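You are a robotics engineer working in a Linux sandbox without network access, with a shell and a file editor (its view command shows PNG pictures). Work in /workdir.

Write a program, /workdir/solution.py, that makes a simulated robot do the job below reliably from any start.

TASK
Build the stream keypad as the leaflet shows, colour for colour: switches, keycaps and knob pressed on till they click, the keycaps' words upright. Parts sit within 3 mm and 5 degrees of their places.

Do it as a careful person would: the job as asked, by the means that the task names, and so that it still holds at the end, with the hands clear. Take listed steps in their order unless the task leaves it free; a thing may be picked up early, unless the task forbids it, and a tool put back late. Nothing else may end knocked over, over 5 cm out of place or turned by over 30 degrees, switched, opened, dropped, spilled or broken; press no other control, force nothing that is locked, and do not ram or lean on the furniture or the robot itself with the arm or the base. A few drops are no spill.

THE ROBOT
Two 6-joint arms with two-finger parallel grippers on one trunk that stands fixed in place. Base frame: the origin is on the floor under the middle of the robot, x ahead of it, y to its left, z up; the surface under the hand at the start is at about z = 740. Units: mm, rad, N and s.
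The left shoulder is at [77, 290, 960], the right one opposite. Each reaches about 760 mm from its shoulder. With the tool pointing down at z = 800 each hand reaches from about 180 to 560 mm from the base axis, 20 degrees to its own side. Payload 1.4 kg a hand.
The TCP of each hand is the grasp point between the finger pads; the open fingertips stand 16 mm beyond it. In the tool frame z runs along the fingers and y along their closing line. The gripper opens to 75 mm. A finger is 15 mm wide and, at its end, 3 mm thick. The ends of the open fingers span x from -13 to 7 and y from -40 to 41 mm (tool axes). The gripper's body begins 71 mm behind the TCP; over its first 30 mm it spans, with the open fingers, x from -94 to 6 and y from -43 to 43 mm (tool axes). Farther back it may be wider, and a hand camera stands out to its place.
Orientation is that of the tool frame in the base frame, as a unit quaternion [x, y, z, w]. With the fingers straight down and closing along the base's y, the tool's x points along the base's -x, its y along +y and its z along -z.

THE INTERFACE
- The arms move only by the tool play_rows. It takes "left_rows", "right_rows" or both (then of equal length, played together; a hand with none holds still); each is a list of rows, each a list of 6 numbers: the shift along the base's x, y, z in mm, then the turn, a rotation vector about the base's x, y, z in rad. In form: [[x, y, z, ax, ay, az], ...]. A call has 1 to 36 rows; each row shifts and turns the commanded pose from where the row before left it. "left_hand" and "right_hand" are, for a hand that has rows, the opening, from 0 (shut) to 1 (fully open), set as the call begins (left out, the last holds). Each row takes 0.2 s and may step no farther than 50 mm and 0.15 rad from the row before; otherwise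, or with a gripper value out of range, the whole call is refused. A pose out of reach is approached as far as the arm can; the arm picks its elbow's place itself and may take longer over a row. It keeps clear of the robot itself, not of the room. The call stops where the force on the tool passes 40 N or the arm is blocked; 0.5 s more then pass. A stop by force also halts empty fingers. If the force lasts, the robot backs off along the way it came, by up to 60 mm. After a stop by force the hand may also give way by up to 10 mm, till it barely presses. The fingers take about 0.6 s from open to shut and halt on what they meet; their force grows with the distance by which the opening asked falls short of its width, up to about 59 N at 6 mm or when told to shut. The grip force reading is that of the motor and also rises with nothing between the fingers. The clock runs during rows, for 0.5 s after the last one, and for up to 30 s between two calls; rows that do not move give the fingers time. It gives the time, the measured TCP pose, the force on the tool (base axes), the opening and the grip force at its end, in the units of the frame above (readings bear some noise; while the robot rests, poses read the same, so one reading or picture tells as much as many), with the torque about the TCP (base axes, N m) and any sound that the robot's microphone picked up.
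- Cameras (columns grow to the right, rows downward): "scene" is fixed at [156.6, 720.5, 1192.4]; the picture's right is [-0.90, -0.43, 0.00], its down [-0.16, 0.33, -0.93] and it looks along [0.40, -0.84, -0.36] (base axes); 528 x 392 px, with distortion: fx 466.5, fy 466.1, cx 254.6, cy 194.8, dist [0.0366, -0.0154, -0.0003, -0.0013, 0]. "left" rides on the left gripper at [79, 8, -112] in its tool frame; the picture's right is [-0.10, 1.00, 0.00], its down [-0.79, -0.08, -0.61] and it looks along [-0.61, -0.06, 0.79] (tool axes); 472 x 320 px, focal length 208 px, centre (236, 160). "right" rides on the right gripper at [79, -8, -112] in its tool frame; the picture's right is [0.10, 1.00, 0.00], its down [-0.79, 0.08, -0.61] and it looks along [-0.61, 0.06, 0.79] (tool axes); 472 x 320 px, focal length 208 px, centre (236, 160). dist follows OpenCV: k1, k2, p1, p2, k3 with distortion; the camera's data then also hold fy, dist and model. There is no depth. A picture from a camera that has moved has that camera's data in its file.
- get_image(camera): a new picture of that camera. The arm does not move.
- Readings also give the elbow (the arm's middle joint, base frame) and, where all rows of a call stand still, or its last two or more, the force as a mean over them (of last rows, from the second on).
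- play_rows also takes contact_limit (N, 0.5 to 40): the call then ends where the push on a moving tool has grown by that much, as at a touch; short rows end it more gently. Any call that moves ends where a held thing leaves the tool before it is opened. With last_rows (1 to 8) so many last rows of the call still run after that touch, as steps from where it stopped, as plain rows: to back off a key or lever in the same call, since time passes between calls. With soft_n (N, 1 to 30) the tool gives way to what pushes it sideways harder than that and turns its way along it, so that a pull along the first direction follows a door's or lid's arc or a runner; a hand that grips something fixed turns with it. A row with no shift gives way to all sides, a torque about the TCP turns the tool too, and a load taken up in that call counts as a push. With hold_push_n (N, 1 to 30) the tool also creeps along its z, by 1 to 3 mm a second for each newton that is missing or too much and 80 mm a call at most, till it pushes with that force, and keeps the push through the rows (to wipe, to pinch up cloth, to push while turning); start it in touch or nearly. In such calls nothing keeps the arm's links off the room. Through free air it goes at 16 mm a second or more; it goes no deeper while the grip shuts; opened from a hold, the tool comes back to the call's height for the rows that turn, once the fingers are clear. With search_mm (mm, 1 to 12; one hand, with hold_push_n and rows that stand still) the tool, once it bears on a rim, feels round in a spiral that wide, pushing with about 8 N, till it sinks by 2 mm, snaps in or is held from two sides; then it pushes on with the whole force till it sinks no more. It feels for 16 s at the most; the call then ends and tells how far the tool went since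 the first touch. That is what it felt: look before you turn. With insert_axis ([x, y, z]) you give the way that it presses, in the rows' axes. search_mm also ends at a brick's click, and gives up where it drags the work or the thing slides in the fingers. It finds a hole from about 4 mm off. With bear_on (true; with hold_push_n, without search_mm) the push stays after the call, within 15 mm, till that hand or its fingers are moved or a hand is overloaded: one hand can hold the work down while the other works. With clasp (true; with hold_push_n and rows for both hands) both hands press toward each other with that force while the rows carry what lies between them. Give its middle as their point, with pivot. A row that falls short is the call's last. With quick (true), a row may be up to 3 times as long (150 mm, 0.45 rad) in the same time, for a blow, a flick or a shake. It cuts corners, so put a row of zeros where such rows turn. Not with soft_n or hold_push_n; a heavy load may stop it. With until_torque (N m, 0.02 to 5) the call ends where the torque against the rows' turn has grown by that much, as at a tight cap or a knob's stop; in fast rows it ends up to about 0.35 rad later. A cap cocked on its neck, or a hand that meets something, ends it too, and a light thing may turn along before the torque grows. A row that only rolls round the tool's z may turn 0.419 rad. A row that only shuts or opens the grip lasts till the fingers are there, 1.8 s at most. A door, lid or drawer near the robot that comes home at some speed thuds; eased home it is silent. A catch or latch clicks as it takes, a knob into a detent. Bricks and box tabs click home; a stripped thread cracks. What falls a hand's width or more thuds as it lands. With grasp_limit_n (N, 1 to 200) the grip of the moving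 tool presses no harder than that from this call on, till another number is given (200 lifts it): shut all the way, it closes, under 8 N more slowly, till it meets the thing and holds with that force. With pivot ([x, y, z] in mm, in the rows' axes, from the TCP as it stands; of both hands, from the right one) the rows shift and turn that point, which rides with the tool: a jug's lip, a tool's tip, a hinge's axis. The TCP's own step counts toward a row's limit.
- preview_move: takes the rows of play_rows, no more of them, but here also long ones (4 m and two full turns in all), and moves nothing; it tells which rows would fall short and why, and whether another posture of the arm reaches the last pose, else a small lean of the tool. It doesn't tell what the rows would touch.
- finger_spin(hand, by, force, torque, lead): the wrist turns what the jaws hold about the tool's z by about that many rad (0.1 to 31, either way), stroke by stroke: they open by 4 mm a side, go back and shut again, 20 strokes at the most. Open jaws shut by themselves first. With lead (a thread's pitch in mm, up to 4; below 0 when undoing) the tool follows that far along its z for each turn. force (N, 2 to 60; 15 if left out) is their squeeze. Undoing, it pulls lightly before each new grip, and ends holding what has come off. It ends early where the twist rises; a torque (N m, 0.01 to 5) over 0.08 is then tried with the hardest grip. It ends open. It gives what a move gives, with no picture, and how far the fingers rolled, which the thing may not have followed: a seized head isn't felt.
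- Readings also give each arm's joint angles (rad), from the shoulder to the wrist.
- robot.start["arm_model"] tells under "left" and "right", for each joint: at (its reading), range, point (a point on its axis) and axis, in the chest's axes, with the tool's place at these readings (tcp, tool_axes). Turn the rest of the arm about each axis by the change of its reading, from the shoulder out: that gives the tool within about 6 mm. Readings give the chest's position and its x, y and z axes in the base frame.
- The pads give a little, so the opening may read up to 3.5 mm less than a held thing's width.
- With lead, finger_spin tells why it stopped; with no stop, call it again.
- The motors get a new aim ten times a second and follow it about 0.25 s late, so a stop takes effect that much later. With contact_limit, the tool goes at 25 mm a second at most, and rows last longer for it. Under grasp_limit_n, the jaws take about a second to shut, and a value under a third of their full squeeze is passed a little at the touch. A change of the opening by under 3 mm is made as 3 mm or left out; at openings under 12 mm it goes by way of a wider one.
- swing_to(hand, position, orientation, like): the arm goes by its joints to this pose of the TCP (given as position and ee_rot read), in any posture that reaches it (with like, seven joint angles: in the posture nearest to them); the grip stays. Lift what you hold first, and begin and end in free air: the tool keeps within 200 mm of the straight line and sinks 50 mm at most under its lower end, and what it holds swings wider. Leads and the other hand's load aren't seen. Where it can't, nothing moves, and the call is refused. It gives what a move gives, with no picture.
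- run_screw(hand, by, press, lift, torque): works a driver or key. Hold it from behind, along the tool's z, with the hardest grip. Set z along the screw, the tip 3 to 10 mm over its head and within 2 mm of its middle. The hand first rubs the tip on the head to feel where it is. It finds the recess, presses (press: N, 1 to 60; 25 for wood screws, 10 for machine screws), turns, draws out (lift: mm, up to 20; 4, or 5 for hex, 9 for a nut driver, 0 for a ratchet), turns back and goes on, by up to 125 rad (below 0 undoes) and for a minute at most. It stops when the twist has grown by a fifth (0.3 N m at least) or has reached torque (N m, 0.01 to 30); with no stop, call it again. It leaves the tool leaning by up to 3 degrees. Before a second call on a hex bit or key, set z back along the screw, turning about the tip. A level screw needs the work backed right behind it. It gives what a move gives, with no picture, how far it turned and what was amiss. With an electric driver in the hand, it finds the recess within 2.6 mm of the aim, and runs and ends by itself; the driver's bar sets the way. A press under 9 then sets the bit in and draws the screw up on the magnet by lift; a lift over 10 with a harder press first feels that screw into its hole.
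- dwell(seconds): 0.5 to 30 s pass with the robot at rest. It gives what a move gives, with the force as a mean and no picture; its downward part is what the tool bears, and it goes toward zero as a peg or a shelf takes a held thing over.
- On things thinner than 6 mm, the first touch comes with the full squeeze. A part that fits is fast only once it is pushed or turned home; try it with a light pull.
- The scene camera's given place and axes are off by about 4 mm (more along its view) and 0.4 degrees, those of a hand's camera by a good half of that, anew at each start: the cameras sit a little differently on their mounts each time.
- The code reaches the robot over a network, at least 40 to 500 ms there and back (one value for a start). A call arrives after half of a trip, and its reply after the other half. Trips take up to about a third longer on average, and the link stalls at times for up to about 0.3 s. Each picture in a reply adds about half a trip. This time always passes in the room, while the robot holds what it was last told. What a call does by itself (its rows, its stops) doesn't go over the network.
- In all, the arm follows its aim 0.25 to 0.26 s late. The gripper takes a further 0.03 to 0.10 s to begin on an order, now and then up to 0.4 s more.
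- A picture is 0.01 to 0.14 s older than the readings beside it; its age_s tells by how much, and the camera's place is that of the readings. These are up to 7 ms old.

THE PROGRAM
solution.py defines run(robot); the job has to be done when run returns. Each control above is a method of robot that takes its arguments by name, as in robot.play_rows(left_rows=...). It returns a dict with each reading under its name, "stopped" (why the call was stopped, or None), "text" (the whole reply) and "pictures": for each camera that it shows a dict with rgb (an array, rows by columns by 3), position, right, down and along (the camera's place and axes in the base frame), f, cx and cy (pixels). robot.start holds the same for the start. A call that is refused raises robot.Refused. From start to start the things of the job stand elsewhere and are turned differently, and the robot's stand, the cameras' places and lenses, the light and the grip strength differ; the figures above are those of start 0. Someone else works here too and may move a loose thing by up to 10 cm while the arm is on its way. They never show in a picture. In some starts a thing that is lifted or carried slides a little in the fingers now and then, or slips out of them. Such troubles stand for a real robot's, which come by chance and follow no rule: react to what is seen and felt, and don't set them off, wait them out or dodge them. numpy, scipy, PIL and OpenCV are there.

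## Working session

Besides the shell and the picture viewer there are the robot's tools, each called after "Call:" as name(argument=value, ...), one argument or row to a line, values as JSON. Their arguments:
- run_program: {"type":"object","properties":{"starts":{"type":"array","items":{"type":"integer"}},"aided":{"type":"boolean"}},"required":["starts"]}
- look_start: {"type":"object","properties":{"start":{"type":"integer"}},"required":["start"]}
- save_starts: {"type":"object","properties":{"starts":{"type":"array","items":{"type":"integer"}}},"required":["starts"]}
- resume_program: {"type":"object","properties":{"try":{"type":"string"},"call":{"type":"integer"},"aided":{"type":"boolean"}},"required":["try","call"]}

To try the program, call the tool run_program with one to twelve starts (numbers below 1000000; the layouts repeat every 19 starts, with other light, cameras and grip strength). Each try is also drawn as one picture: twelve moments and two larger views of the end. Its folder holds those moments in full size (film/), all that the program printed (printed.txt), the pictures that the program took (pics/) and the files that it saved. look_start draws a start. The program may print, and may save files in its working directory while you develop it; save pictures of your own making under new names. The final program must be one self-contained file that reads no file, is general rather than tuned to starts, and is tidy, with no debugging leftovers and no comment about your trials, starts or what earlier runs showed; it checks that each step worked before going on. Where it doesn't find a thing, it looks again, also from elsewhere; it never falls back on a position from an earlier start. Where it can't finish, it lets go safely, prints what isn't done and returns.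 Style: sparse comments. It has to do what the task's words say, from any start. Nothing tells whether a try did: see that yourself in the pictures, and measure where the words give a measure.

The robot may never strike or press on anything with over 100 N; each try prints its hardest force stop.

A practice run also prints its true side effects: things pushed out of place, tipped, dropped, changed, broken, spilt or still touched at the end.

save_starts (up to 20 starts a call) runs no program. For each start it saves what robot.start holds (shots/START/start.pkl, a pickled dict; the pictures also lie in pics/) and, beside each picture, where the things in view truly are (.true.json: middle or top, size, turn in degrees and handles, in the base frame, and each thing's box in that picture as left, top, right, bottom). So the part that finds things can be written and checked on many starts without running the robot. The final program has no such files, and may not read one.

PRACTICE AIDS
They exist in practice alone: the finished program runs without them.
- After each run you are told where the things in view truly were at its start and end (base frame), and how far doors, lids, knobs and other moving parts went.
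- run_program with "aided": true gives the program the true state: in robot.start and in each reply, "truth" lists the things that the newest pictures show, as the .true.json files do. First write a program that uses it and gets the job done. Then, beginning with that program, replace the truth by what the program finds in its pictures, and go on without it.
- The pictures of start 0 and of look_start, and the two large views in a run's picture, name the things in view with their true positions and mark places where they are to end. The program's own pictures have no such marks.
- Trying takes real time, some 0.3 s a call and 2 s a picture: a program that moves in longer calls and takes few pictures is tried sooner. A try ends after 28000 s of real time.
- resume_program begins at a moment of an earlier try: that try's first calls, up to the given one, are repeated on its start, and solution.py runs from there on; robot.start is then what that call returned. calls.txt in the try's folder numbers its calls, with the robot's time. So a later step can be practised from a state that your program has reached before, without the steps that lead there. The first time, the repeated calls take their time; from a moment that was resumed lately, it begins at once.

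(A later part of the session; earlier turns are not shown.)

Call:
run_program(
  starts=[11,20,22,24,26,29],
  aided=true,
)

```text
start 11: the program ran to its end; ended at 1721 s after 725 calls; force stops 0; side effects: none; picture: runs/048_start11/film.png
truly, at the start (base frame, mm): keypad case middle [637.0, -21.0, 766.0], turned 89.0 degrees; switch plate middle [717.0, 30.0, 759.0], turned -90.0 degrees; keypad switch middle [515.0, -174.0, 757.0], turned -145.0 degrees; stream keycap middle [450.0, 42.0, 749.0], turned 10.0 degrees; keypad switch middle [539.0, 167.0, 757.0], turned -104.0 degrees; stream keycap middle [364.0, -74.0, 745.0], turned -43.0 degrees; keypad switch middle [360.0, 108.0, 748.0], turned 27.0 degrees; stream keycap middle [421.0, -22.0, 745.0], turned 20.0 degrees; keypad switch middle [626.0, -218.0, 757.0], turned 29.0 degrees; stream keycap middle [412.0, -142.0, 745.0], turned 33.0 degrees; keypad switch middle [405.0, 139.0, 748.0], turned 180.0 degrees; stream keycap middle [342.0, 155.0, 745.0], turned -141.0 degrees; keypad switch middle [562.0, 243.0, 757.0], turned -99.0 degrees; stream keycap middle [494.0, 237.0, 754.0], turned -170.0 degrees; volume knob middle [504.0, -218.0, 757.0], turned -58.0 degrees; keypad work board middle [622.0, 30.0, 748.0], turned -90.0 degrees
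truly, at the end (base frame, mm): keypad case middle [524.0, 27.0, 766.0], turned 91.0 degrees; switch plate middle [524.0, 10.0, 771.0], turned -89.0 degrees; keypad switch middle [524.0, -50.0, 777.0], turned -180.0 degrees; stream keycap middle [524.0, -50.0, 787.0], turned 90.0 degrees; keypad switch middle [524.0, -26.0, 777.0], turned -89.0 degrees; stream keycap middle [524.0, -26.0, 787.0], turned 90.0 degrees; keypad switch middle [524.0, -2.0, 777.0], turned 2.0 degrees; stream keycap middle [524.0, -2.0, 787.0], turned 90.0 degrees; keypad switch middle [524.0, 22.0, 777.0], turned 0.0 degrees; stream keycap middle [524.0, 22.0, 787.0], turned 91.0 degrees; keypad switch middle [523.0, 46.0, 777.0], turned 179.0 degrees; stream keycap middle [523.0, 46.0, 787.0], turned 91.0 degrees; keypad switch middle [523.0, 70.0, 777.0], turned -90.0 degrees; stream keycap middle [523.0, 70.0, 787.0], turned 91.0 degrees; volume knob middle [523.0, 115.0, 780.0], turned 124.0 degrees; teal t-shirt middle [652.0, 470.0, 751.0], its own corners (two of the hem, then the upper outer ends) [[495.0, 424.0, 749.0], [495.0, 516.0, 750.0], [597.0, 570.0, 750.0], [597.0, 369.0, 750.0]], the middle of its top edge [469.0, 470.0, 742.0], 28% lying open
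Trying again: the left hand missed its post on the case

start 20: the program ran to its end; ended at 1995 s after 876 calls; force stops 1, the hardest at 229 N; side effects: none; picture: runs/048_start20/film.png
truly, at the start (base frame, mm): keypad case middle [627.0, 130.0, 766.0], turned -90.0 degrees; switch plate middle [717.0, 130.0, 759.0], turned -90.0 degrees; keypad switch middle [407.0, -125.0, 748.0], turned 157.0 degrees; stream keycap middle [448.0, 156.0, 745.0], turned 67.0 degrees; keypad switch middle [511.0, 223.0, 757.0], turned 87.0 degrees; stream keycap middle [490.0, -68.0, 754.0], turned 164.0 degrees; keypad switch middle [317.0, 199.0, 748.0], turned -114.0 degrees; stream keycap middle [394.0, 115.0, 745.0], turned -150.0 degrees; keypad switch middle [453.0, -101.0, 748.0], turned -5.0 degrees; stream keycap middle [648.0, -102.0, 754.0], turned 26.0 degrees; keypad switch middle [376.0, 246.0, 748.0], turned -74.0 degrees; stream keycap middle [452.0, 328.0, 745.0], turned 86.0 degrees; keypad switch middle [488.0, 328.0, 757.0], turned -126.0 degrees; stream keycap middle [426.0, 279.0, 745.0], turned 97.0 degrees; volume knob middle [396.0, 29.0, 748.0], turned -132.0 degrees; keypad work board middle [622.0, 130.0, 748.0], turned -90.0 degrees
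truly, at the end (base frame, mm): keypad case middle [521.0, 41.0, 766.0], turned -92.0 degrees; switch plate middle [522.0, 58.0, 771.0], turned -92.0 degrees; keypad switch middle [524.0, 118.0, 777.0], turned 178.0 degrees; stream keycap middle [524.0, 118.0, 787.0], turned -93.0 degrees; stream keycap middle [523.0, 94.0, 787.0], turned -92.0 degrees; stream keycap middle [522.0, 70.0, 787.0], turned -93.0 degrees; stream keycap middle [521.0, 46.0, 787.0], turned -91.0 degrees; stream keycap middle [520.0, 22.0, 787.0], turned -92.0 degrees; keypad switch middle [520.0, -2.0, 777.0], turned -92.0 degrees; stream keycap middle [520.0, -2.0, 787.0], turned -92.0 degrees; volume knob middle [518.0, -47.0, 780.0], turned -131.0 degrees
Trying again: the right hand missed its post on the case
Trying again: something slipped out of the left hand
Trying again: something slipped out of the left hand
Trying again: something slipped out of the left hand
Trying again: something slipped out of the left hand

start 22: the program ran to its end; ended at 1473 s after 694 calls; force stops 0; side effects: none; picture: runs/048_start22/film.png
truly, at the start (base frame, mm): keypad case middle [577.0, 30.0, 766.0], turned -90.0 degrees; switch plate middle [667.0, 30.0, 759.0], turned -90.0 degrees; keypad switch middle [449.0, -189.0, 757.0], turned -40.0 degrees; stream keycap middle [338.0, 19.0, 745.0], turned -34.0 degrees; keypad switch middle [526.0, 215.0, 757.0], turned -27.0 degrees; stream keycap middle [335.0, -84.0, 745.0], turned 81.0 degrees; keypad switch middle [325.0, 204.0, 748.0], turned -95.0 degrees; stream keycap middle [376.0, 193.0, 745.0], turned 90.0 degrees; keypad switch middle [530.0, -225.0, 757.0], turned -14.0 degrees; stream keycap middle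 [375.0, -59.0, 745.0], turned -87.0 degrees; keypad switch middle [353.0, 143.0, 748.0], turned -120.0 degrees; stream keycap middle [377.0, 30.0, 745.0], turned -85.0 degrees; keypad switch middle [474.0, 216.0, 757.0], turned 165.0 degrees; stream keycap middle [366.0, 78.0, 745.0], turned -177.0 degrees; volume knob middle [313.0, -38.0, 748.0], turned 165.0 degrees; keypad work board middle [572.0, 30.0, 748.0], turned -90.0 degrees
truly, at the end (base frame, mm): keypad case middle [477.0, -7.0, 766.0], turned -91.0 degrees; switch plate middle [477.0, 10.0, 771.0], turned -91.0 degrees; stream keycap middle [479.0, 70.0, 787.0], turned -92.0 degrees; stream keycap middle [478.0, 46.0, 787.0], turned -92.0 degrees; stream keycap middle [477.0, 22.0, 787.0], turned -92.0 degrees; keypad switch middle [477.0, -2.0, 777.0], turned -92.0 degrees; stream keycap middle [477.0, -2.0, 787.0], turned -92.0 degrees; keypad switch middle [476.0, -26.0, 777.0], turned 178.0 degrees; stream keycap middle [476.0, -26.0, 787.0], turned -92.0 degrees; keypad switch middle [476.0, -50.0, 777.0], turned 179.0 degrees; stream keycap middle [476.0, -50.0, 787.0], turned -92.0 degrees; volume knob middle [475.0, -95.0, 780.0], turned 145.0 degrees; teal t-shirt middle [602.0, 470.0, 751.0], its own corners (two of the hem, then the upper outer ends) [[445.0, 424.0, 749.0], [445.0, 516.0, 750.0], [547.0, 570.0, 750.0], [547.0, 369.0, 750.0]], the middle of its top edge [419.0, 470.0, 742.0], 28% lying open
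Trying again: the fingers do not get to their place
Trying again: the purple switch is no longer where it was

start 24: the program ran to its end; ended at 642 s after 292 calls; force stops 0; side effects: none; picture: runs/048_start24/film.png
truly, at the start (base frame, mm): keypad case middle [583.0, -19.0, 766.0], turned -89.0 degrees; switch plate middle [673.0, -17.0, 759.0], turned -89.0 degrees; keypad switch middle [469.0, -224.0, 757.0], turned -1.0 degrees; stream keycap middle [496.0, 71.0, 754.0], turned 156.0 degrees; keypad switch middle [344.0, -20.0, 748.0], turned 152.0 degrees; stream keycap middle [338.0, -128.0, 745.0], turned -86.0 degrees; keypad switch middle [496.0, -48.0, 757.0], turned -82.0 degrees; stream keycap middle [334.0, -72.0, 745.0], turned 38.0 degrees; keypad switch middle [425.0, -228.0, 757.0], turned 49.0 degrees; stream keycap middle [376.0, -154.0, 745.0], turned 25.0 degrees; keypad switch middle [343.0, 60.0, 748.0], turned -71.0 degrees; stream keycap middle [383.0, 48.0, 745.0], turned 53.0 degrees; keypad switch middle [305.0, 119.0, 748.0], turned 45.0 degrees; stream keycap middle [526.0, 192.0, 754.0], turned -7.0 degrees; volume knob middle [360.0, -222.0, 748.0], turned 77.0 degrees; keypad work board middle [578.0, -19.0, 748.0], turned -89.0 degrees
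truly, at the end (base frame, mm): keypad case middle [487.0, -23.0, 766.0], turned -88.0 degrees; switch plate middle [561.0, -63.0, 751.0], turned -89.0 degrees; keypad switch middle [470.0, -223.0, 757.0], turned -1.0 degrees; keypad switch middle [344.0, -20.0, 748.0], turned 152.0 degrees; stream keycap middle [338.0, -128.0, 745.0], turned -86.0 degrees; stream keycap middle [334.0, -72.0, 745.0], turned 38.0 degrees; keypad switch middle [426.0, -228.0, 757.0], turned 49.0 degrees; stream keycap middle [376.0, -154.0, 745.0], turned 25.0 degrees; stream keycap middle [383.0, 48.0, 745.0], turned 53.0 degrees; keypad switch middle [305.0, 119.0, 748.0], turned 45.0 degrees; stream keycap middle [526.0, 192.0, 754.0], turned -7.0 degrees; volume knob middle [360.0, -222.0, 748.0], turned 77.0 degrees; teal t-shirt middle [602.0, 420.0, 751.0], its own corners (two of the hem, then the upper outer ends) [[445.0, 374.0, 749.0], [445.0, 466.0, 750.0], [547.0, 520.0, 750.0], [547.0, 319.0, 750.0]], the middle of its top edge [419.0, 420.0, 742.0], 28% lying open
Trying again: the fingers do not get to their place
Trying again: the fingers do not get to their place
Trying again: the fingers do not get to their place
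Trying again: the fingers do not get to their place
Trying again: the fingers do not get to their place
Trying again: the fingers do not get to their place
Trying again: the fingers do not get to their place
Trying again: the fingers do not get to their place
Trying again: the fingers do not get to their place

start 26: the program ran to its end; ended at 1972 s after 880 calls; force stops 0; side effects: none; picture: runs/048_start26/film.png
truly, at the start (base frame, mm): keypad case middle [633.0, 43.0, 766.0], turned -89.0 degrees; switch plate middle [723.0, 44.0, 759.0], turned -89.0 degrees; keypad switch middle [507.0, -49.0, 757.0], turned 115.0 degrees; stream keycap middle [548.0, 262.0, 754.0], turned -68.0 degrees; keypad switch middle [416.0, 188.0, 748.0], turned -89.0 degrees; stream keycap middle [609.0, -165.0, 754.0], turned 139.0 degrees; keypad switch middle [546.0, 15.0, 757.0], turned -82.0 degrees; stream keycap middle [389.0, -20.0, 745.0], turned 64.0 degrees; keypad switch middle [550.0, -268.0, 747.0], turned -108.0 degrees; stream keycap middle [525.0, -213.0, 754.0], turned 26.0 degrees; keypad switch middle [415.0, 151.0, 748.0], turned -120.0 degrees; stream keycap middle [435.0, 0.0, 745.0], turned 142.0 degrees; keypad switch middle [449.0, 184.0, 747.0], turned -159.0 degrees; stream keycap middle [585.0, 249.0, 754.0], turned 116.0 degrees; volume knob middle [425.0, -71.0, 748.0], turned -70.0 degrees; keypad work board middle [628.0, 43.0, 748.0], turned -89.0 degrees
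truly, at the end (base frame, mm): keypad case middle [529.0, 6.0, 766.0], turned -89.0 degrees; switch plate middle [529.0, 23.0, 771.0], turned -89.0 degrees; keypad switch middle [528.0, 83.0, 777.0], turned -180.0 degrees; stream keycap middle [528.0, 83.0, 787.0], turned -89.0 degrees; stream keycap middle [529.0, 59.0, 787.0], turned -89.0 degrees; stream keycap middle [529.0, 35.0, 787.0], turned -89.0 degrees; keypad switch middle [529.0, 11.0, 777.0], turned 91.0 degrees; stream keycap middle [529.0, 11.0, 787.0], turned -88.0 degrees; keypad switch middle [530.0, -13.0, 777.0], turned -180.0 degrees; stream keycap middle [530.0, -13.0, 787.0], turned -89.0 degrees; keypad switch middle [530.0, -37.0, 777.0], turned -89.0 degrees; stream keycap middle [530.0, -37.0, 787.0], turned -89.0 degrees; volume knob middle [530.0, -82.0, 780.0], turned -106.0 degrees; teal t-shirt middle [652.0, 470.0, 751.0], its own corners (two of the hem, then the upper outer ends) [[495.0, 424.0, 749.0], [495.0, 516.0, 750.0], [597.0, 570.0, 750.0], [597.0, 369.0, 750.0]], the middle of its top edge [469.0, 470.0, 742.0], 28% lying open
Trying again: the right hand missed its post on the case
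Trying again: the fingers do not get to their place

start 29: the program ran to its end; ended at 901 s after 397 calls; force stops 0; side effects: none; picture: runs/048_start29/film.png
truly, at the start (base frame, mm): keypad case middle [527.0, 130.0, 766.0], turned -90.0 degrees; switch plate middle [617.0, 130.0, 759.0], turned -90.0 degrees; keypad switch middle [372.0, -46.0, 757.0], turned -3.0 degrees; stream keycap middle [348.0, 318.0, 745.0], turned -26.0 degrees; keypad switch middle [443.0, 341.0, 757.0], turned -33.0 degrees; stream keycap middle [279.0, 21.0, 745.0], turned -119.0 degrees; keypad switch middle [400.0, 356.0, 757.0], turned -42.0 degrees; stream keycap middle [391.0, 130.0, 754.0], turned 92.0 degrees; keypad switch middle [504.0, -98.0, 757.0], turned 84.0 degrees; stream keycap middle [447.0, -150.0, 752.0], turned 146.0 degrees; keypad switch middle [296.0, 122.0, 748.0], turned 132.0 degrees; stream keycap middle [332.0, 205.0, 745.0], turned 83.0 degrees; keypad switch middle [298.0, 177.0, 748.0], turned 94.0 degrees; stream keycap middle [222.0, 164.0, 745.0], turned 104.0 degrees; volume knob middle [456.0, -86.0, 757.0], turned -63.0 degrees; keypad work board middle [522.0, 130.0, 748.0], turned -90.0 degrees
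truly, at the end (base frame, mm): keypad case middle [428.0, 254.0, 767.0], turned -62.0 degrees; switch plate middle [440.0, 259.0, 779.0], turned -72.0 degrees; keypad switch middle [372.0, -46.0, 757.0], turned -3.0 degrees; stream keycap middle [348.0, 319.0, 745.0], turned -25.0 degrees; keypad switch middle [456.0, 345.0, 757.0], turned -33.0 degrees; stream keycap middle [279.0, 21.0, 745.0], turned -119.0 degrees; stream keycap middle [327.0, 41.0, 745.0], turned -144.0 degrees; keypad switch middle [504.0, -98.0, 757.0], turned 84.0 degrees; stream keycap middle [446.0, -152.0, 751.0], turned 149.0 degrees; keypad switch middle [296.0, 122.0, 748.0], turned 132.0 degrees; stream keycap middle [332.0, 205.0, 745.0], turned 83.0 degrees; keypad switch middle [298.0, 177.0, 748.0], turned 94.0 degrees; stream keycap middle [222.0, 164.0, 745.0], turned 104.0 degrees; volume knob middle [456.0, -86.0, 757.0], turned -63.0 degrees; teal t-shirt middle [552.0, 570.0, 751.0], its own corners (two of the hem, then the upper outer ends) [[395.0, 524.0, 749.0], [395.0, 616.0, 750.0], [497.0, 670.0, 750.0], [497.0, 469.0, 750.0]], the middle of its top edge [369.0, 570.0, 742.0], 28% lying open; keypad work board middle [522.0, 130.0, 748.0], turned -90.0 degrees
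Trying again: the left arm was stopped on its way
Trying again: the case is no longer where it was
Trying again: the fingers do not get to their place
Trying again: the right hand missed its post on the case
Trying again: the left arm was stopped on its way
Trying again: something slipped out of the left hand
Trying again: the plate is no longer where it was
Trying again: the plate is no longer where it was
Trying again: the plate is no longer where it was
Trying again: something slipped out of the left hand
Trying again: the plate is no longer where it was
Trying again: the plate is no longer where it was
Trying again: the plate is no longer where it was
Trying again: something slipped out of the left hand
Trying again: something slipped out of the left hand
```

```bash
cd /workdir && grep -n "STOP\|TROUBLE" runs/048_start20/out.txt | cut -c1-260; echo; grep -v "noted" runs/048_start24/out.txt | awk '/CKPT near/,0' | sed -n 1,42p | cut -c1-200
```

```text
50:68 TROUBLE the right hand missed its post on the case ['    self.drag_case(goal)', '    raise Trouble("the %s hand missed its post on the case" % arm.name)']
373:487 STOP left stopped in row 4 (left hand): the held thing left the tool; the commanded pose is now the measured one [ 0.5  0.5 -1.4]
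374:487 TROUBLE something slipped out of the left hand ['    return all(self.answer(self.robot.play_rows(**{self.name + "_rows": rows[i:i + 36]}, **options))', '    raise Trouble("something slipped out of the %s hand" % self.name)']
564:689 STOP left stopped in row 4 (left hand): the held thing left the tool; the commanded pose is now the measured one [-0.5  0.2 -1.6]
565:689 TROUBLE something slipped out of the left hand ['    return all(self.answer(self.robot.play_rows(**{self.name + "_rows": rows[i:i + 36]}, **options))', '    raise Trouble("something slipped out of the %s hand" % self.name)']
586:708 STOP left stopped in row 4 (left hand): the held thing left the tool; the commanded pose is now the measured one [-1.   0.7  0.6]
587:708 TROUBLE something slipped out of the left hand ['    return all(self.answer(self.robot.play_rows(**{self.name + "_rows": rows[i:i + 36]}, **options))', '    raise Trouble("something slipped out of the %s hand" % self.name)']
607:727 STOP left stopped in row 3 (left hand): the force on the tool passed its limit at 229 N (the readings are from after the stop); the commanded pose is now the measured one [ 1.1 -0.1  0. ]
608:727 TROUBLE something slipped out of the left hand ['    return all(self.answer(self.robot.play_rows(**{self.name + "_rows": rows[i:i + 36]}, **options))', '    raise Trouble("something slipped out of the %s hand" % self.name)']

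117 CKPT near 117 cpu 23
117 plate grip right cost 3.7 False lean 41
119   plate 0.85 [-2.  -1.3 -0. ] [-0.  -0.   0.1] {'board': (119, 117), 'case': (0, 0)}
121   plate 0.79 [-0.   0.2 -0. ] [-0.   0.   0.1] {'board': (101, 99), 'case': (0, 0)}
121   hover 12 [-0.1  2.1 -0.8] [0.1 1.  2.1]
123   plate 0.79 [0.1 0.1 0. ] [-0.   0.   0.1] {'board': (101, 98), 'case': (0, 0)}
123   hover 9 [0.4 0.7 2. ] [-1.5  0.9  1.9]
125   plate 0.81 [-0.  -0.1  0. ] [-0.   0.  -0.1] {'board': (100, 97), 'case': (0, 0)}
125   hover 9 [ 0.3 -0.4  0.9] [-1.   0.4  2. ]
126   at part [1.2 0.1 1.5] [-0.4  0.2  1.8]
127 plate gripped 17.7 [ 1.2 -0.2  1. ] [-1.7 -0.1  2.8] [([673.0, -17.0, 759.0], -89.0, 0)]
128   plate 0.74 [1.3 0.1 0. ] [-0.  -0.  -0.3] {'board': (103, 90), 'case': (0, 0)}
130   held plate [ 7.1 77.  16.3] 0.76 gaps [ 19.7 179.9 -12.1  19.6 178.3  -9.5] [([665.0, -21.0, 761.0], -89.0, 3)]
132   held plate [ 5.5 77.3 15. ] 0.40 gaps [ 58.2  73.  -19.5  58.2  72.2 -18.2] [([560.0, -63.0, 753.0], -89.0, 1)]
133 laid [-2.4 -1.9  2.8] [ 548.9 -144.6  765.4] [([560.0, -63.0, 753.0], -89.0, 1)]
138 find plate 0.67 [562.  -66.2 740. ] [  0.  -0. -89.] False [([560.0, -63.0, 751.0], -89.0, 0)]
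138 plate grip right cost 0.5 True lean 26
140   plate 0.46 [ 3.5 -0.3  0. ] [-0.  -0.  -0.8] {'board': (257, 244), 'case': (110, 67)}
142   plate 0.40 [2.2 0.6 0. ] [ 0.  -0.  -0.1] {'board': (224, 192), 'case': (105, 62)}
142   hover 12 [-1.9  0.5  2.3] [-1.3 -0.4  2.3]
144   plate 0.39 [-0.3 -0.   0. ] [ 0.  -0.  -0.1] {'board': (223, 191), 'case': (103, 59)}
144   hover 9 [-0.3  0.3  5.3] [-0.9  1.   4.6]
146   plate 0.40 [0.2 0.1 0. ] [-0.  -0.  -0.1] {'board': (226, 193), 'case': (106, 62)}
146   hover 9 [-3.  -1.5  5.1] [-1.9  0.3  7.8]
148   plate 0.41 [ 0.  -0.2  0. ] [-0.  -0.   0.1] {'board': (221, 187), 'case': (97, 57)}
148   hover 9 [2.1 1.2 5.3] [-4.2 -1.5  6. ]
150   plate 0.40 [-0.1  0.   0. ] [-0. -0.  0.] {'board': (223, 189), 'case': (101, 59)}
150   hover 9 [0.9 0.2 5.2] [-1.   1.3  9.2]
151   at part [ 2.9  1.7 13.2] [-2.3  1.1 12.2]
151 TROUBLE the fingers do not get to their place ['    arm.reach(*hold.tool(*bench.plate), 2)', '    raise Trouble("the fingers do not get to their place")']
154 plate grip right cost 0.5 True lean 26
157   plate 0.40 [-0.2  0.1  0. ] [ 0. -0. -0.] {'board': (226, 199), 'case': (105, 60)}
159   plate 0.39 [ 0.3 -0.   0. ] [-0.  -0.  -0.1] {'board': (225, 193), 'case': (108, 62)}
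159   hover 12 [-3.5 -1.5  1.8] [-2.3  0.6  6.5]
161   plate 0.42 [-0.1 -0.1  0. ] [-0. -0.  0.] {'board': (222, 187), 'case': (102, 59)}
161   hover 9 [1.2 0.9 5.2] [-1.1  0.8  6.7]
163   plate 0.43 [ 0.1  0.  -0. ] [-0. -0.  0.] {'board': (223, 191), 'case': (101, 61)}
163   hover 9 [1.2 0.7 5.3] [-4.1 -1.1  6.3]
165   plate 0.41 [-0.1 -0.1  0. ] [-0. -0.  0.] {'board': (223, 194), 'case': (102, 59)}
165   hover 9 [0.9 0.8 5.2] [-0.5  2.  10.8]
167   plate 0.40 [0.2 0.2 0. ] [-0. -0. -0.] {'board': (222, 194), 'case': (103, 59)}
167   hover 9 [-0.  -0.1  5.2] [-2.5  0.4 10.2]
```

```bash
cd /workdir && grep -v "  track\|sighted\|  hover" runs/048_start29/out.txt | sed -n 1,75p | cut -c1-250
```

```text
22 find plate 0.85 [616.2 126.6 757. ] [ -0.    0.  -90.2] False [([617.0, 130.0, 759.0], -90.0, 0)]
22 find plate 0.85 [616.2 126.5 757. ] [ -0.    0.  -90.2] False [([617.0, 130.0, 759.0], -90.0, 0)]
22   noted white [347. 315.   0.] 0.50
22   noted red [ 458. -153.    0.] 0.64
22   noted red [386. -48.   0.] 0.54
22   noted orange [395. 126.   0.] 0.63
22   noted orange [311. 174.   0.] 0.40
22   noted yellow [221. 162.   0.] 0.68
22   noted yellow [443. 342.   0.] 0.40
22   noted green [287.  18.   0.] 0.47
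22   noted green [ 509. -102.    0.] 0.36
22   noted teal [470. -90.   0.] 0.71
22   noted blue [401. 354.   0.] 0.67
22   noted blue [338. 204.   0.] 0.38
22   noted purple [308. 120.   0.] 0.24
22 CKPT start 22 cpu 12
22 case goal [429.8  87.9  -1.6] from [525.1 126.8  -1.6] [('orange', array([395., 126., 749.]))]
25   seen orange keycap left [389.3 128.6 749. ] areas [474.] gains [1218.] margin 119 [ 0.9 -0.   0.3  0. ] | ERR [-15.8   0.5   0.5] dyaw -0 tilt 0/0
27   seen orange keycap left [390.2 129.  749. ] areas [473. 406.] gains [1236. 1123.] margin 110 [ 1.8 -0.   0.8 -0. ] | ERR [-14.5   0.6   0.5] dyaw -0 tilt 0/0
27   noted red [ 437. -138.    0.] 0.60
27   noted red [ 446. -174.    0.] 0.57
27   noted red [368. -78.   0.] 0.49
27   noted teal [446. -75.   0.] 0.69
27   noted teal [ 458. -111.    0.] 0.56
27 plan orange keycap cost 4.0 right via rest opening 27.5 hold [ 6.   0.  17.6] tool z [ 0.4  0.  -0.9] yaw 1
39   at part [-0.3 -0.2 -0.8] [-0.3  0.2  0.7]
40   gripped 16.7 [-0.9 -0.6  1.8]
41   hold [ 5.5  0.3 16.4] planned [ 6.   0.  17.6] turn [-0.  -0.3  0.1] {'board': (237, 188), 'case': (38, 3)}
41   lost orange [404.7 127.8 749. ]
42 put [340.2  40.2 758.5] tool z [-0.2  0.2 -1. ] part z [-0.1  0.1  1. ]
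45   noted yellow [245. 156.   0.] 0.63
47   put at [ 0.5 -0.2  0.3] [-0.7 -0.3  4. ]
53 post grip left cost 0.7 [525.4 221.9 786.5] lean 15
53 post grip right cost 0.1 [522.1  37.3 788.4] lean 24
60   at part [-1.   0.2 -0.6] [-0.3 -0.2  1.4]
61 post 4.6 [-0.5  1.1 -0.9] [ 0.7 -0.4  3.7]
64 STOP left stopped in row 9 (left hand): the held thing left the tool; the commanded pose is now the measured one [ 0.3 -0.1  0. ]
64 TROUBLE the left arm was stopped on its way ['    arm.go(path + [end], opening=opening)', '    raise Trouble("the %s arm was stopped on its way" % self.name)']
70 case goal [429.1  88.2  -1.6] from [524.3 127.4  -1.6] []
73   refit {'board': (204, 101), 'case': (204, 8)}
73   refitted {'board': (210, 109), 'case': (211, 15)}
73 post grip left cost 0.7 [525.1 222.8 786.5] lean 15
73 post grip right cost 0.1 [522.1  38.2 788.4] lean 24
75   refit {'board': (217, 109), 'case': (231, 5)}
75   refitted {'board': (205, 94), 'case': (229, 38)}
77   refit {'board': (258, 134), 'case': (236, 11)}
77   refitted {'board': (250, 133), 'case': (234, 39)}
77 TROUBLE the case is no longer where it was ['    seen(self.bench.look(arm, (8, 5, 3, 2)))', '    raise Trouble("the case is no longer where it was")']
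80 case goal [429.3  88.1  -1.6] from [457.1 227.5  -1.3] [('yellow', array([443., 342., 749.]))]
82   refit {'board': (148, 60), 'case': (147, 53)}
82   refitted {'board': (147, 69), 'case': (158, 69)}
82   seen yellow switch left [441.  340.2 749. ] areas [125.] gains [519.] margin 11  | ERR [-17.2   1.4   0.4] dyaw 1 tilt 0/0
84   refit {'board': (128, 61), 'case': (38, 10)}
84   refitted {'board': (127, 69), 'case': (29, 3)}
84   seen yellow switch left [447.2 334.  757.4] areas [121. -54.] gains [ 655. -154.] margin 21  | ERR [-11.4   3.8  -0.6] dyaw 37 tilt 97/0
87   refit {'board': (194, 83), 'case': (128, 42)}
87   refitted {'board': (194, 82), 'case': (128, 41)}
87   seen yellow switch left [443.  335.1 757.4] areas [124. -51. 212.] gains [ 630. -155.  343.] margin 3  | ERR [-15.5   5.   -0.6] dyaw 36 tilt 97/0
89   seen yellow switch left [445.3 333.  757.4] areas [119. -63. 213.   3.] gains [ 670. -140.  335.  336.] margin 33  | ERR [-13.6   2.3  -0.6] dyaw 42 tilt 97/0
89   noted orange [329.  63.   0.] 0.60
89   noted green [284.  42.   0.] 0.65
89 plan yellow switch cost 10.2 left via rest opening 25.3 hold [-8.4  0.  24.4] tool z [ 0.1 -0.7 -0.7] yaw -81
91   refit {'board': (214, 27), 'case': (174, 43)}
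91   refitted {'board': (218, 101), 'case': (185, 36)}
93   refit {'board': (139, 21), 'case': (47, 1)}
93   refitted {'board': (160, 92), 'case': (66, 5)}
95   refit {'board': (110, 12), 'case': (20, 0)}
95   refitted {'board': (133, 73), 'case': (38, 1)}
97   refit {'board': (106, 15), 'case': (15, 0)}
97   refitted {'board': (124, 70), 'case': (33, 4)}
99   refit {'board': (136, 19), 'case': (60, 3)}
99   refitted {'board': (151, 78), 'case': (78, 3)}
101   refit {'board': (151, 61), 'case': (80, 1)}
101   refitted {'board': (159, 77), 'case': (85, 1)}
102   at part [ 24.7 -12.4  26.4] [-0.1 -0.2 14.1]
```

```bash
cd /workdir && wc -l src/*.py && cat src/arm.py
```

```text
   296 src/arm.py
   278 src/bench.py
    26 src/cam.py
    97 src/dev.py
   127 src/edges.py
   151 src/flat.py
   390 src/job.py
    83 src/kin.py
   186 src/plan.py
   208 src/scout.py
    45 src/scout0.py
   240 src/solid.py
    59 src/word.py
  2186 total


class Belief:
    """One Gaussian over the arms' errors and the places of the flat things."""

    def __init__(self):
        self.slot, self.mean, self.cov = {}, np.zeros(0), np.zeros((0, 0))

    def reset(self, name, mean, sigma):
        if name not in self.slot:
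            n, k = len(self.mean), len(sigma)
            self.slot[name] = slice(n, n + k)
            self.mean, self.cov = np.pad(self.mean, (0, k)), np.pad(self.cov, (0, k))
        self.fade(name, 0, sigma)
        self.mean[self.slot[name]] = mean

    def fade(self, name, keep, sigma):
        s, scale = self.slot[name], np.ones(len(self.mean))
        scale[s] = keep
        self.mean *= scale
        self.cov *= np.outer(scale, scale)
        self.cov[s, s] += np.diag(np.square(sigma))

    def __getitem__(self, name):
        return self.mean[self.slot[name]]


class Trouble(Exception):
    """A step did not work."""


class Hold:
    """How a thing with these points sits in a hand, in the tool's axes."""

    def __init__(self, tool, p, R, points, width=0.0, part=None):
        self.p, self.R, self.width, self.part = (p - tool[0]) @ tool[1], tool[1].T @ R, width, part
        self.points = points @ self.R.T + self.p

    def thing(self, p, R):
        return p + R @ self.p, R @ self.R

    def tool(self, p, R):
        return p - R @ self.R.T @ self.p, R @ self.R.T


class Arm:
    """One arm. Its errors are six joint offsets, a tool shift, the sag of four joints and the slack of three."""
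    ERRORS = np.r_[0.02, 0.02, 0.03, 0.04, 0.04, 0.07, [1.5] * 3, 0.01, 0.02, 0.01, 0.02, [0.001] * 3]
    SLACK, LOOSE = np.array([0.003, 0.0015, 0.0012]), [0, 4, 5]
    PLAY = np.array([0.002, 0.003, 0.004, 0.004, 0.004, 0.005])
    FRICTION, LOADED = np.array([7, 1, 0, 6.4, 9, 12]) / 1e3, np.array([0, 57, 45, 200, 0, 0]) / 1e6
    STIFFNESS = np.array([80, 80, 80, 10, 10, 10]) * 1e3

    def __init__(self, name, robot, belief, sounds):
        self.name, self.robot, self.belief, self.sounds = name, robot, belief, sounds
        self.side = 1 if name == "left" else -1
        start = robot.start
        self.kin = Kinematics(start["arm_model"][name], np.array(start["chest position"]))
        belief.reset(name, np.r_[np.zeros(13), self.SLACK], self.ERRORS)
        belief.reset(name + " play", 0, self.PLAY)
        self.q, self.hold, self.parked, self.adrift = self.kin.at.copy(), None, False, False
        self.take(start)
        self.aim, self.lead, self.bias, self.strain = self.q.copy(), np.zeros(6), np.zeros(6), np.zeros(3)
        view = View(start["pictures"][name])
        p, R = self.sent = self.kin.forward(self.q)[:2]
        self.mount_at, self.mount_axes = R.T @ (view.at - p), R.T @ view.axes

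    def take(self, reply):
        """Keeps the readings; the tool's position refines the coarser joint angles."""
        q = np.array(reply[self.name + "_joint angles"])[self.kin.use]
        p, _, J = self.kin.forward(q)
        J = J[:3]
        miss = np.array(reply[self.name + "_position"]) - p
        q = q + J.T @ np.linalg.solve(J @ J.T + np.eye(3) * (0.06 / 0.0004) ** 2, miss)
        keep = np.exp(-np.abs(q - self.q).sum() / 0.6)
        self.belief.fade(self.name + " play", keep, self.PLAY * np.sqrt(1 - keep ** 2))
        self.q, self.reply = q, reply
        self.listen(reply)
        self.width = reply[self.name + "_gripper_width"]
        self.force = np.array(reply.get(self.name + "_mean force", reply[self.name + "_force"]))

    def listen(self, reply):
        if reply.get("heard"):
            self.sounds.append(reply["heard"])

    def levers(self, q):
        """The arm of the gripper's weight about each joint."""
        _, R, J = self.kin.forward(q)
        return -(J[:3].T + np.cross(J[3:].T, R @ [-44, 0, -130]))[:, 2]

    def model(self, q, strain):
        """The true pose at these readings, its Jacobian, and its rate with the arm's errors."""
        e, slack = self.belief[self.name], -np.tanh(strain / 0.004)
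        lever = self.levers(q)[1:5] / 300
        q = q + e[:6] + np.r_[0, e[9:13] * lever, 0] + self.belief[self.name + " play"]
        q[self.LOOSE] += e[13:] * slack
        p, R, J = self.kin.forward(q)
        rate = np.c_[J, np.r_[R, np.zeros((3, 3))], J[:, 1:5] * lever, J[:, self.LOOSE] * slack]
        return p + R @ e[6:9], R, J, rate

    def pose(self):
        return self.model(self.q, self.strain)[:2]

    def joints(self, p, R, near=None, strain=np.zeros(3), short=0.5):
        """The readings at which the tool truly has this pose, or falls short of it by so much at most."""
        q = self.q if near is None else near
        for _ in range(3):
            p1, R1, _ = self.kin.forward(q)
            p2, R2 = self.model(q, strain)[:2]
            q, miss = self.kin.inverse(p + p1 - p2, R1 @ R2.T @ R, q)
        if miss > short:
            raise Trouble("the %s arm does not reach %s" % (self.name, np.round(p)))
        return q

    def bearing(self, p):
        return heading(p - self.kin.point[0])

    def radius(self, p):
        return np.linalg.norm((p - self.kin.point[0])[:2])

    def seed(self, p):
        return np.r_[-self.bearing(p), 1.2, 1.5, 0.8, np.pi / 2, 0]

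    def effort(self, p, R):
        """How awkward this pose is: it grows near the joints' ends and with a straight elbow."""
        try:
            q = self.joints(p, R, self.seed(p))
        except Trouble:
            return np.inf
        spare = np.minimum(q - self.kin.lo, self.kin.hi - q)
        if spare.min() < 0.04 or stand_gap(p, R) < 8:
            return np.inf
        return 4 * np.maximum(0.25 - spare, 0).sum() + 3 * max(0.75 - spare[2], 0) ** 2 + 0.15 * abs(q[4] - np.pi / 2)

    def rows(self, aims):
        """Turns joint aims into rows of the tool; what rounding leaves over goes into the next row."""
        rows, band = [], self.FRICTION[self.LOOSE] + self.SLACK
        p0, R0 = self.sent
        for q in aims:
            p, R, _ = self.kin.forward(q)
            for left in range(int(max(np.linalg.norm(p - p0) / 49, np.linalg.norm(rotvec(R @ R0.T)) / 0.145)) + 1, 0, -1):
                shift, turn = np.round((p - p0) / left, 1), np.round(rotvec(R @ R0.T) / left, 3)
                rows.append([*shift.tolist(), *turn.tolist()])
                p0, R0 = p0 + shift, rot(turn) @ R0
            self.strain = np.clip(self.strain + (q - self.aim)[self.LOOSE], -band, band)
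            self.aim = q
        self.sent = p0, R0
        return rows

    def answer(self, reply):
        """Takes the reply to a move, and tells whether the move ran through."""
        self.take(reply)
        self.parked = False
        if reply["stopped"]:
            dbg("STOP", self.name, reply["stopped"], self.force)
            self.aim, self.lead, self.sent = self.q.copy(), np.zeros(6), self.kin.forward(self.q)[:2]
            self.adrift = True
        if self.hold and (self.width < self.hold.width - 4 or "left the tool" in (reply["stopped"] or "")):
            self.hold = None
            raise Trouble("something slipped out of the %s hand" % self.name)
        return not reply["stopped"]

    def resume(self):
        """After a stop or a release the commanded pose is unknown; a swing to where the tool is sets it again."""
        p, R = self.sent = self.kin.forward(self.q)[:2]
        self.aim, self.lead, self.adrift = self.q.copy(), np.zeros(6), False
        self.answer(self.robot.swing_to(hand=self.name, position=p.tolist(), orientation=Rotation.from_matrix(R).as_quat().tolist(),
                                        like=self.reply[self.name + "_joint angles"]))

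    def play(self, aims, opening=None, **options):
        rows = self.rows(aims)
        if opening is not None:
            options[self.name + "_hand"] = float(np.clip(opening / 75, 0, 1))
        return all(self.answer(self.robot.play_rows(**{self.name + "_rows": rows[i:i + 36]}, **options))
                   for i in range(0, len(rows), 36))

    def line(self, *poses, step=40):
        """Joint readings along straight lines through these poses."""
        (p0, R0), path = self.pose(), [self.q]
        for p, R in poses:
            w = rotvec(R @ R0.T)
            n = int(max(np.linalg.norm(p - p0) / step, np.linalg.norm(w) / (step * 0.0033))) + 1
            for t in np.arange(1, n + 1) / n:
                path.append(self.joints(p0 + t * (p - p0), rot(t * w) @ R0, path[-1], short=60))
            p0, R0 = np.array(p, float), R
        return path

    def aims(self, path):
        """Each joint's aim leads by its friction; the last step is eased."""
        path, aims = list(path), []
        path[-1:] = [path[-1] + (path[-2] - path[-1]) * k for k in (0.3, 0.08, 0)]
        for a, b in zip(path, path[1:]):
            self.lead = np.clip(self.lead + (b - a) / 0.001, -1, 1)
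            aims.append(b + self.lead * (self.FRICTION + self.LOADED * np.abs(self.levers(b))) + self.bias)
        return aims

    def follow(self, path, **options):
        return self.play(self.aims(path), **options)

    def go(self, path, **options):
        """Moves through free air, and lands on the path's end if it is too far off."""
        p, R = self.model(path[-1], np.zeros(3))[:2]
        if not self.follow(path, **options) or (np.linalg.norm(self.pose()[0] - p) > 12 and not self.land(p, R)):
            raise Trouble("the %s arm was stopped on its way" % self.name)
        if np.linalg.norm(self.pose()[0] - p) > 25:
            self.adrift = True
            raise Trouble("the %s arm does not get to %s" % (self.name, np.round(p)))

    def lift(self, rise, step=5, **options):
        p, R = self.pose()
        self.follow(self.line((p + rise * UP, R), step=step), **options)
        if self.adrift and rise >= 20:
            self.resume()

    def land(self, p, R, learn=0.6):
        """Comes down to a pose with each joint turning in the same way each time, so that what it misses by can be
        taken off next time."""
        q = self.joints(p, R, strain=-np.ones(3) * 0.008)
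        rate, shoulder, elbow = self.kin.forward(q)[2][2], np.array([0, -1, 0, 1, 0, 0]), np.array([0, 0, -0.035, 0.035, 0, 0])
        top = np.minimum(q + elbow + shoulder * (32 - rate @ elbow) / (rate @ shoulder), self.kin.hi)
        side = np.array([0.01, 0, 0, 0, 0.012, 0.02])
        down = [q + (top - q) * k for k in (1, 0.98, 0.75, 0.5, 0.25, 0)]
        done = self.follow([self.q, (self.q + top) / 2, top, top + side, top + side, top + side / 3] + down)
        self.bias = np.clip(self.bias + learn * (not self.adrift) * (q - self.q), -0.03, 0.03)
        return done

    def reach(self, p, R, within):
        """Lands on a pose beside or round a thing, and again if it is a little off."""
        for k in range(3):
            self.land(p, R, 0.4)
            miss = np.linalg.norm(self.pose()[0] - p)
            dbg("  at part", self.pose()[0] - p, self.force)
            if self.adrift or miss > 7 or np.linalg.norm(self.force) > 10:
                break
            if miss < within + 0.7 * k:
                return
        raise Trouble("the fingers do not get to their place")

    def bear(self, force, q, rest):
        """The most of this force with which the soft joints can bear down at q before the arm counts as blocked,
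        and the aim for it, which lies beyond the one at rest. A slant spares the wrist."""
        here, _, J = self.kin.forward(q)
        for part, slant in product(range(force, 0, -1), (0, 0.07, 0.14, 0.2)):
            aim = rest + part * np.array([slant, 0, -1]) @ J[:3] / self.STIFFNESS
            if np.linalg.norm(self.kin.forward(aim)[0] - here) < 130:
                return part, aim
        return 0, rest

    def push(self, force, rest, stay=2):
        """Bears down, and tells whether with the whole force."""
        part, aim = self.bear(force, self.q, rest)
        return self.play([*np.linspace(self.aim, aim, 5)[1:]] + [aim] * stay) and part == force

    def grip(self, opening):
        self.play([self.aim] * 4, opening)
        self.adrift |= opening > 0

    def look(self):
        reply = self.robot.get_image(camera=self.name)
        view = View(reply["pictures"][self.name])
        self.listen(reply)
        self.belief.fade(self.name + " play", 1, self.PLAY / 2)
        view.arm, view.q, view.strain, view.width = self, self.q, self.strain, self.width
        self.place_camera(view)
        view.fingers = cover(view, [h @ view.R.T + view.p for h in finger_hulls(self.width)], 1)
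        view.fingers[218:] = 255
        load = [self.hold.points @ view.R.T + view.p] if self.hold else []
        view.gripper = cv2.dilate(view.fingers | cover(view, load), np.ones((7, 7), np.uint8))
        return view

    def fit_mount(self, views):
        """Finds where the camera sits from the outline of the open fingers."""
        given, blank = self.mount_at.copy(), np.zeros_like(views[0].gripper)
        for reach in (7, 5, 3, 2):
            found = []
            for view in views:
                view.at, view.axes = self.mount_at, self.mount_axes
                edges = finger_edges(view.width)
                found.append((view, edges[:, :3], *find_edges(view, edges, reach, blank)[:3]))

            def misses(at):
                out = [(at - given) / 2.5]
                for view, points, pixels, normal, weight in found:
                    view.at = at
                    out.append(((view.pixel(points) - pixels) * normal).sum(1) * np.sqrt(weight))
                return np.concatenate(out)

            self.mount_at = least_squares(misses, self.mount_at, loss="cauchy", f_scale=reach / 2).x

    def place_camera(self, view):
        """Puts a picture's camera where it is believed to be, and gives how its tool moves with the belief."""
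        view.p, view.R, J, rate = self.model(view.q, view.strain)
        view.at, view.axes = view.p + view.R @ self.mount_at, view.R @ self.mount_axes
        out = np.zeros((6, len(self.belief.mean)))
        out[:, self.belief.slot[self.name]], out[:, self.belief.slot[self.name + " play"]] = rate, J
        return out
```

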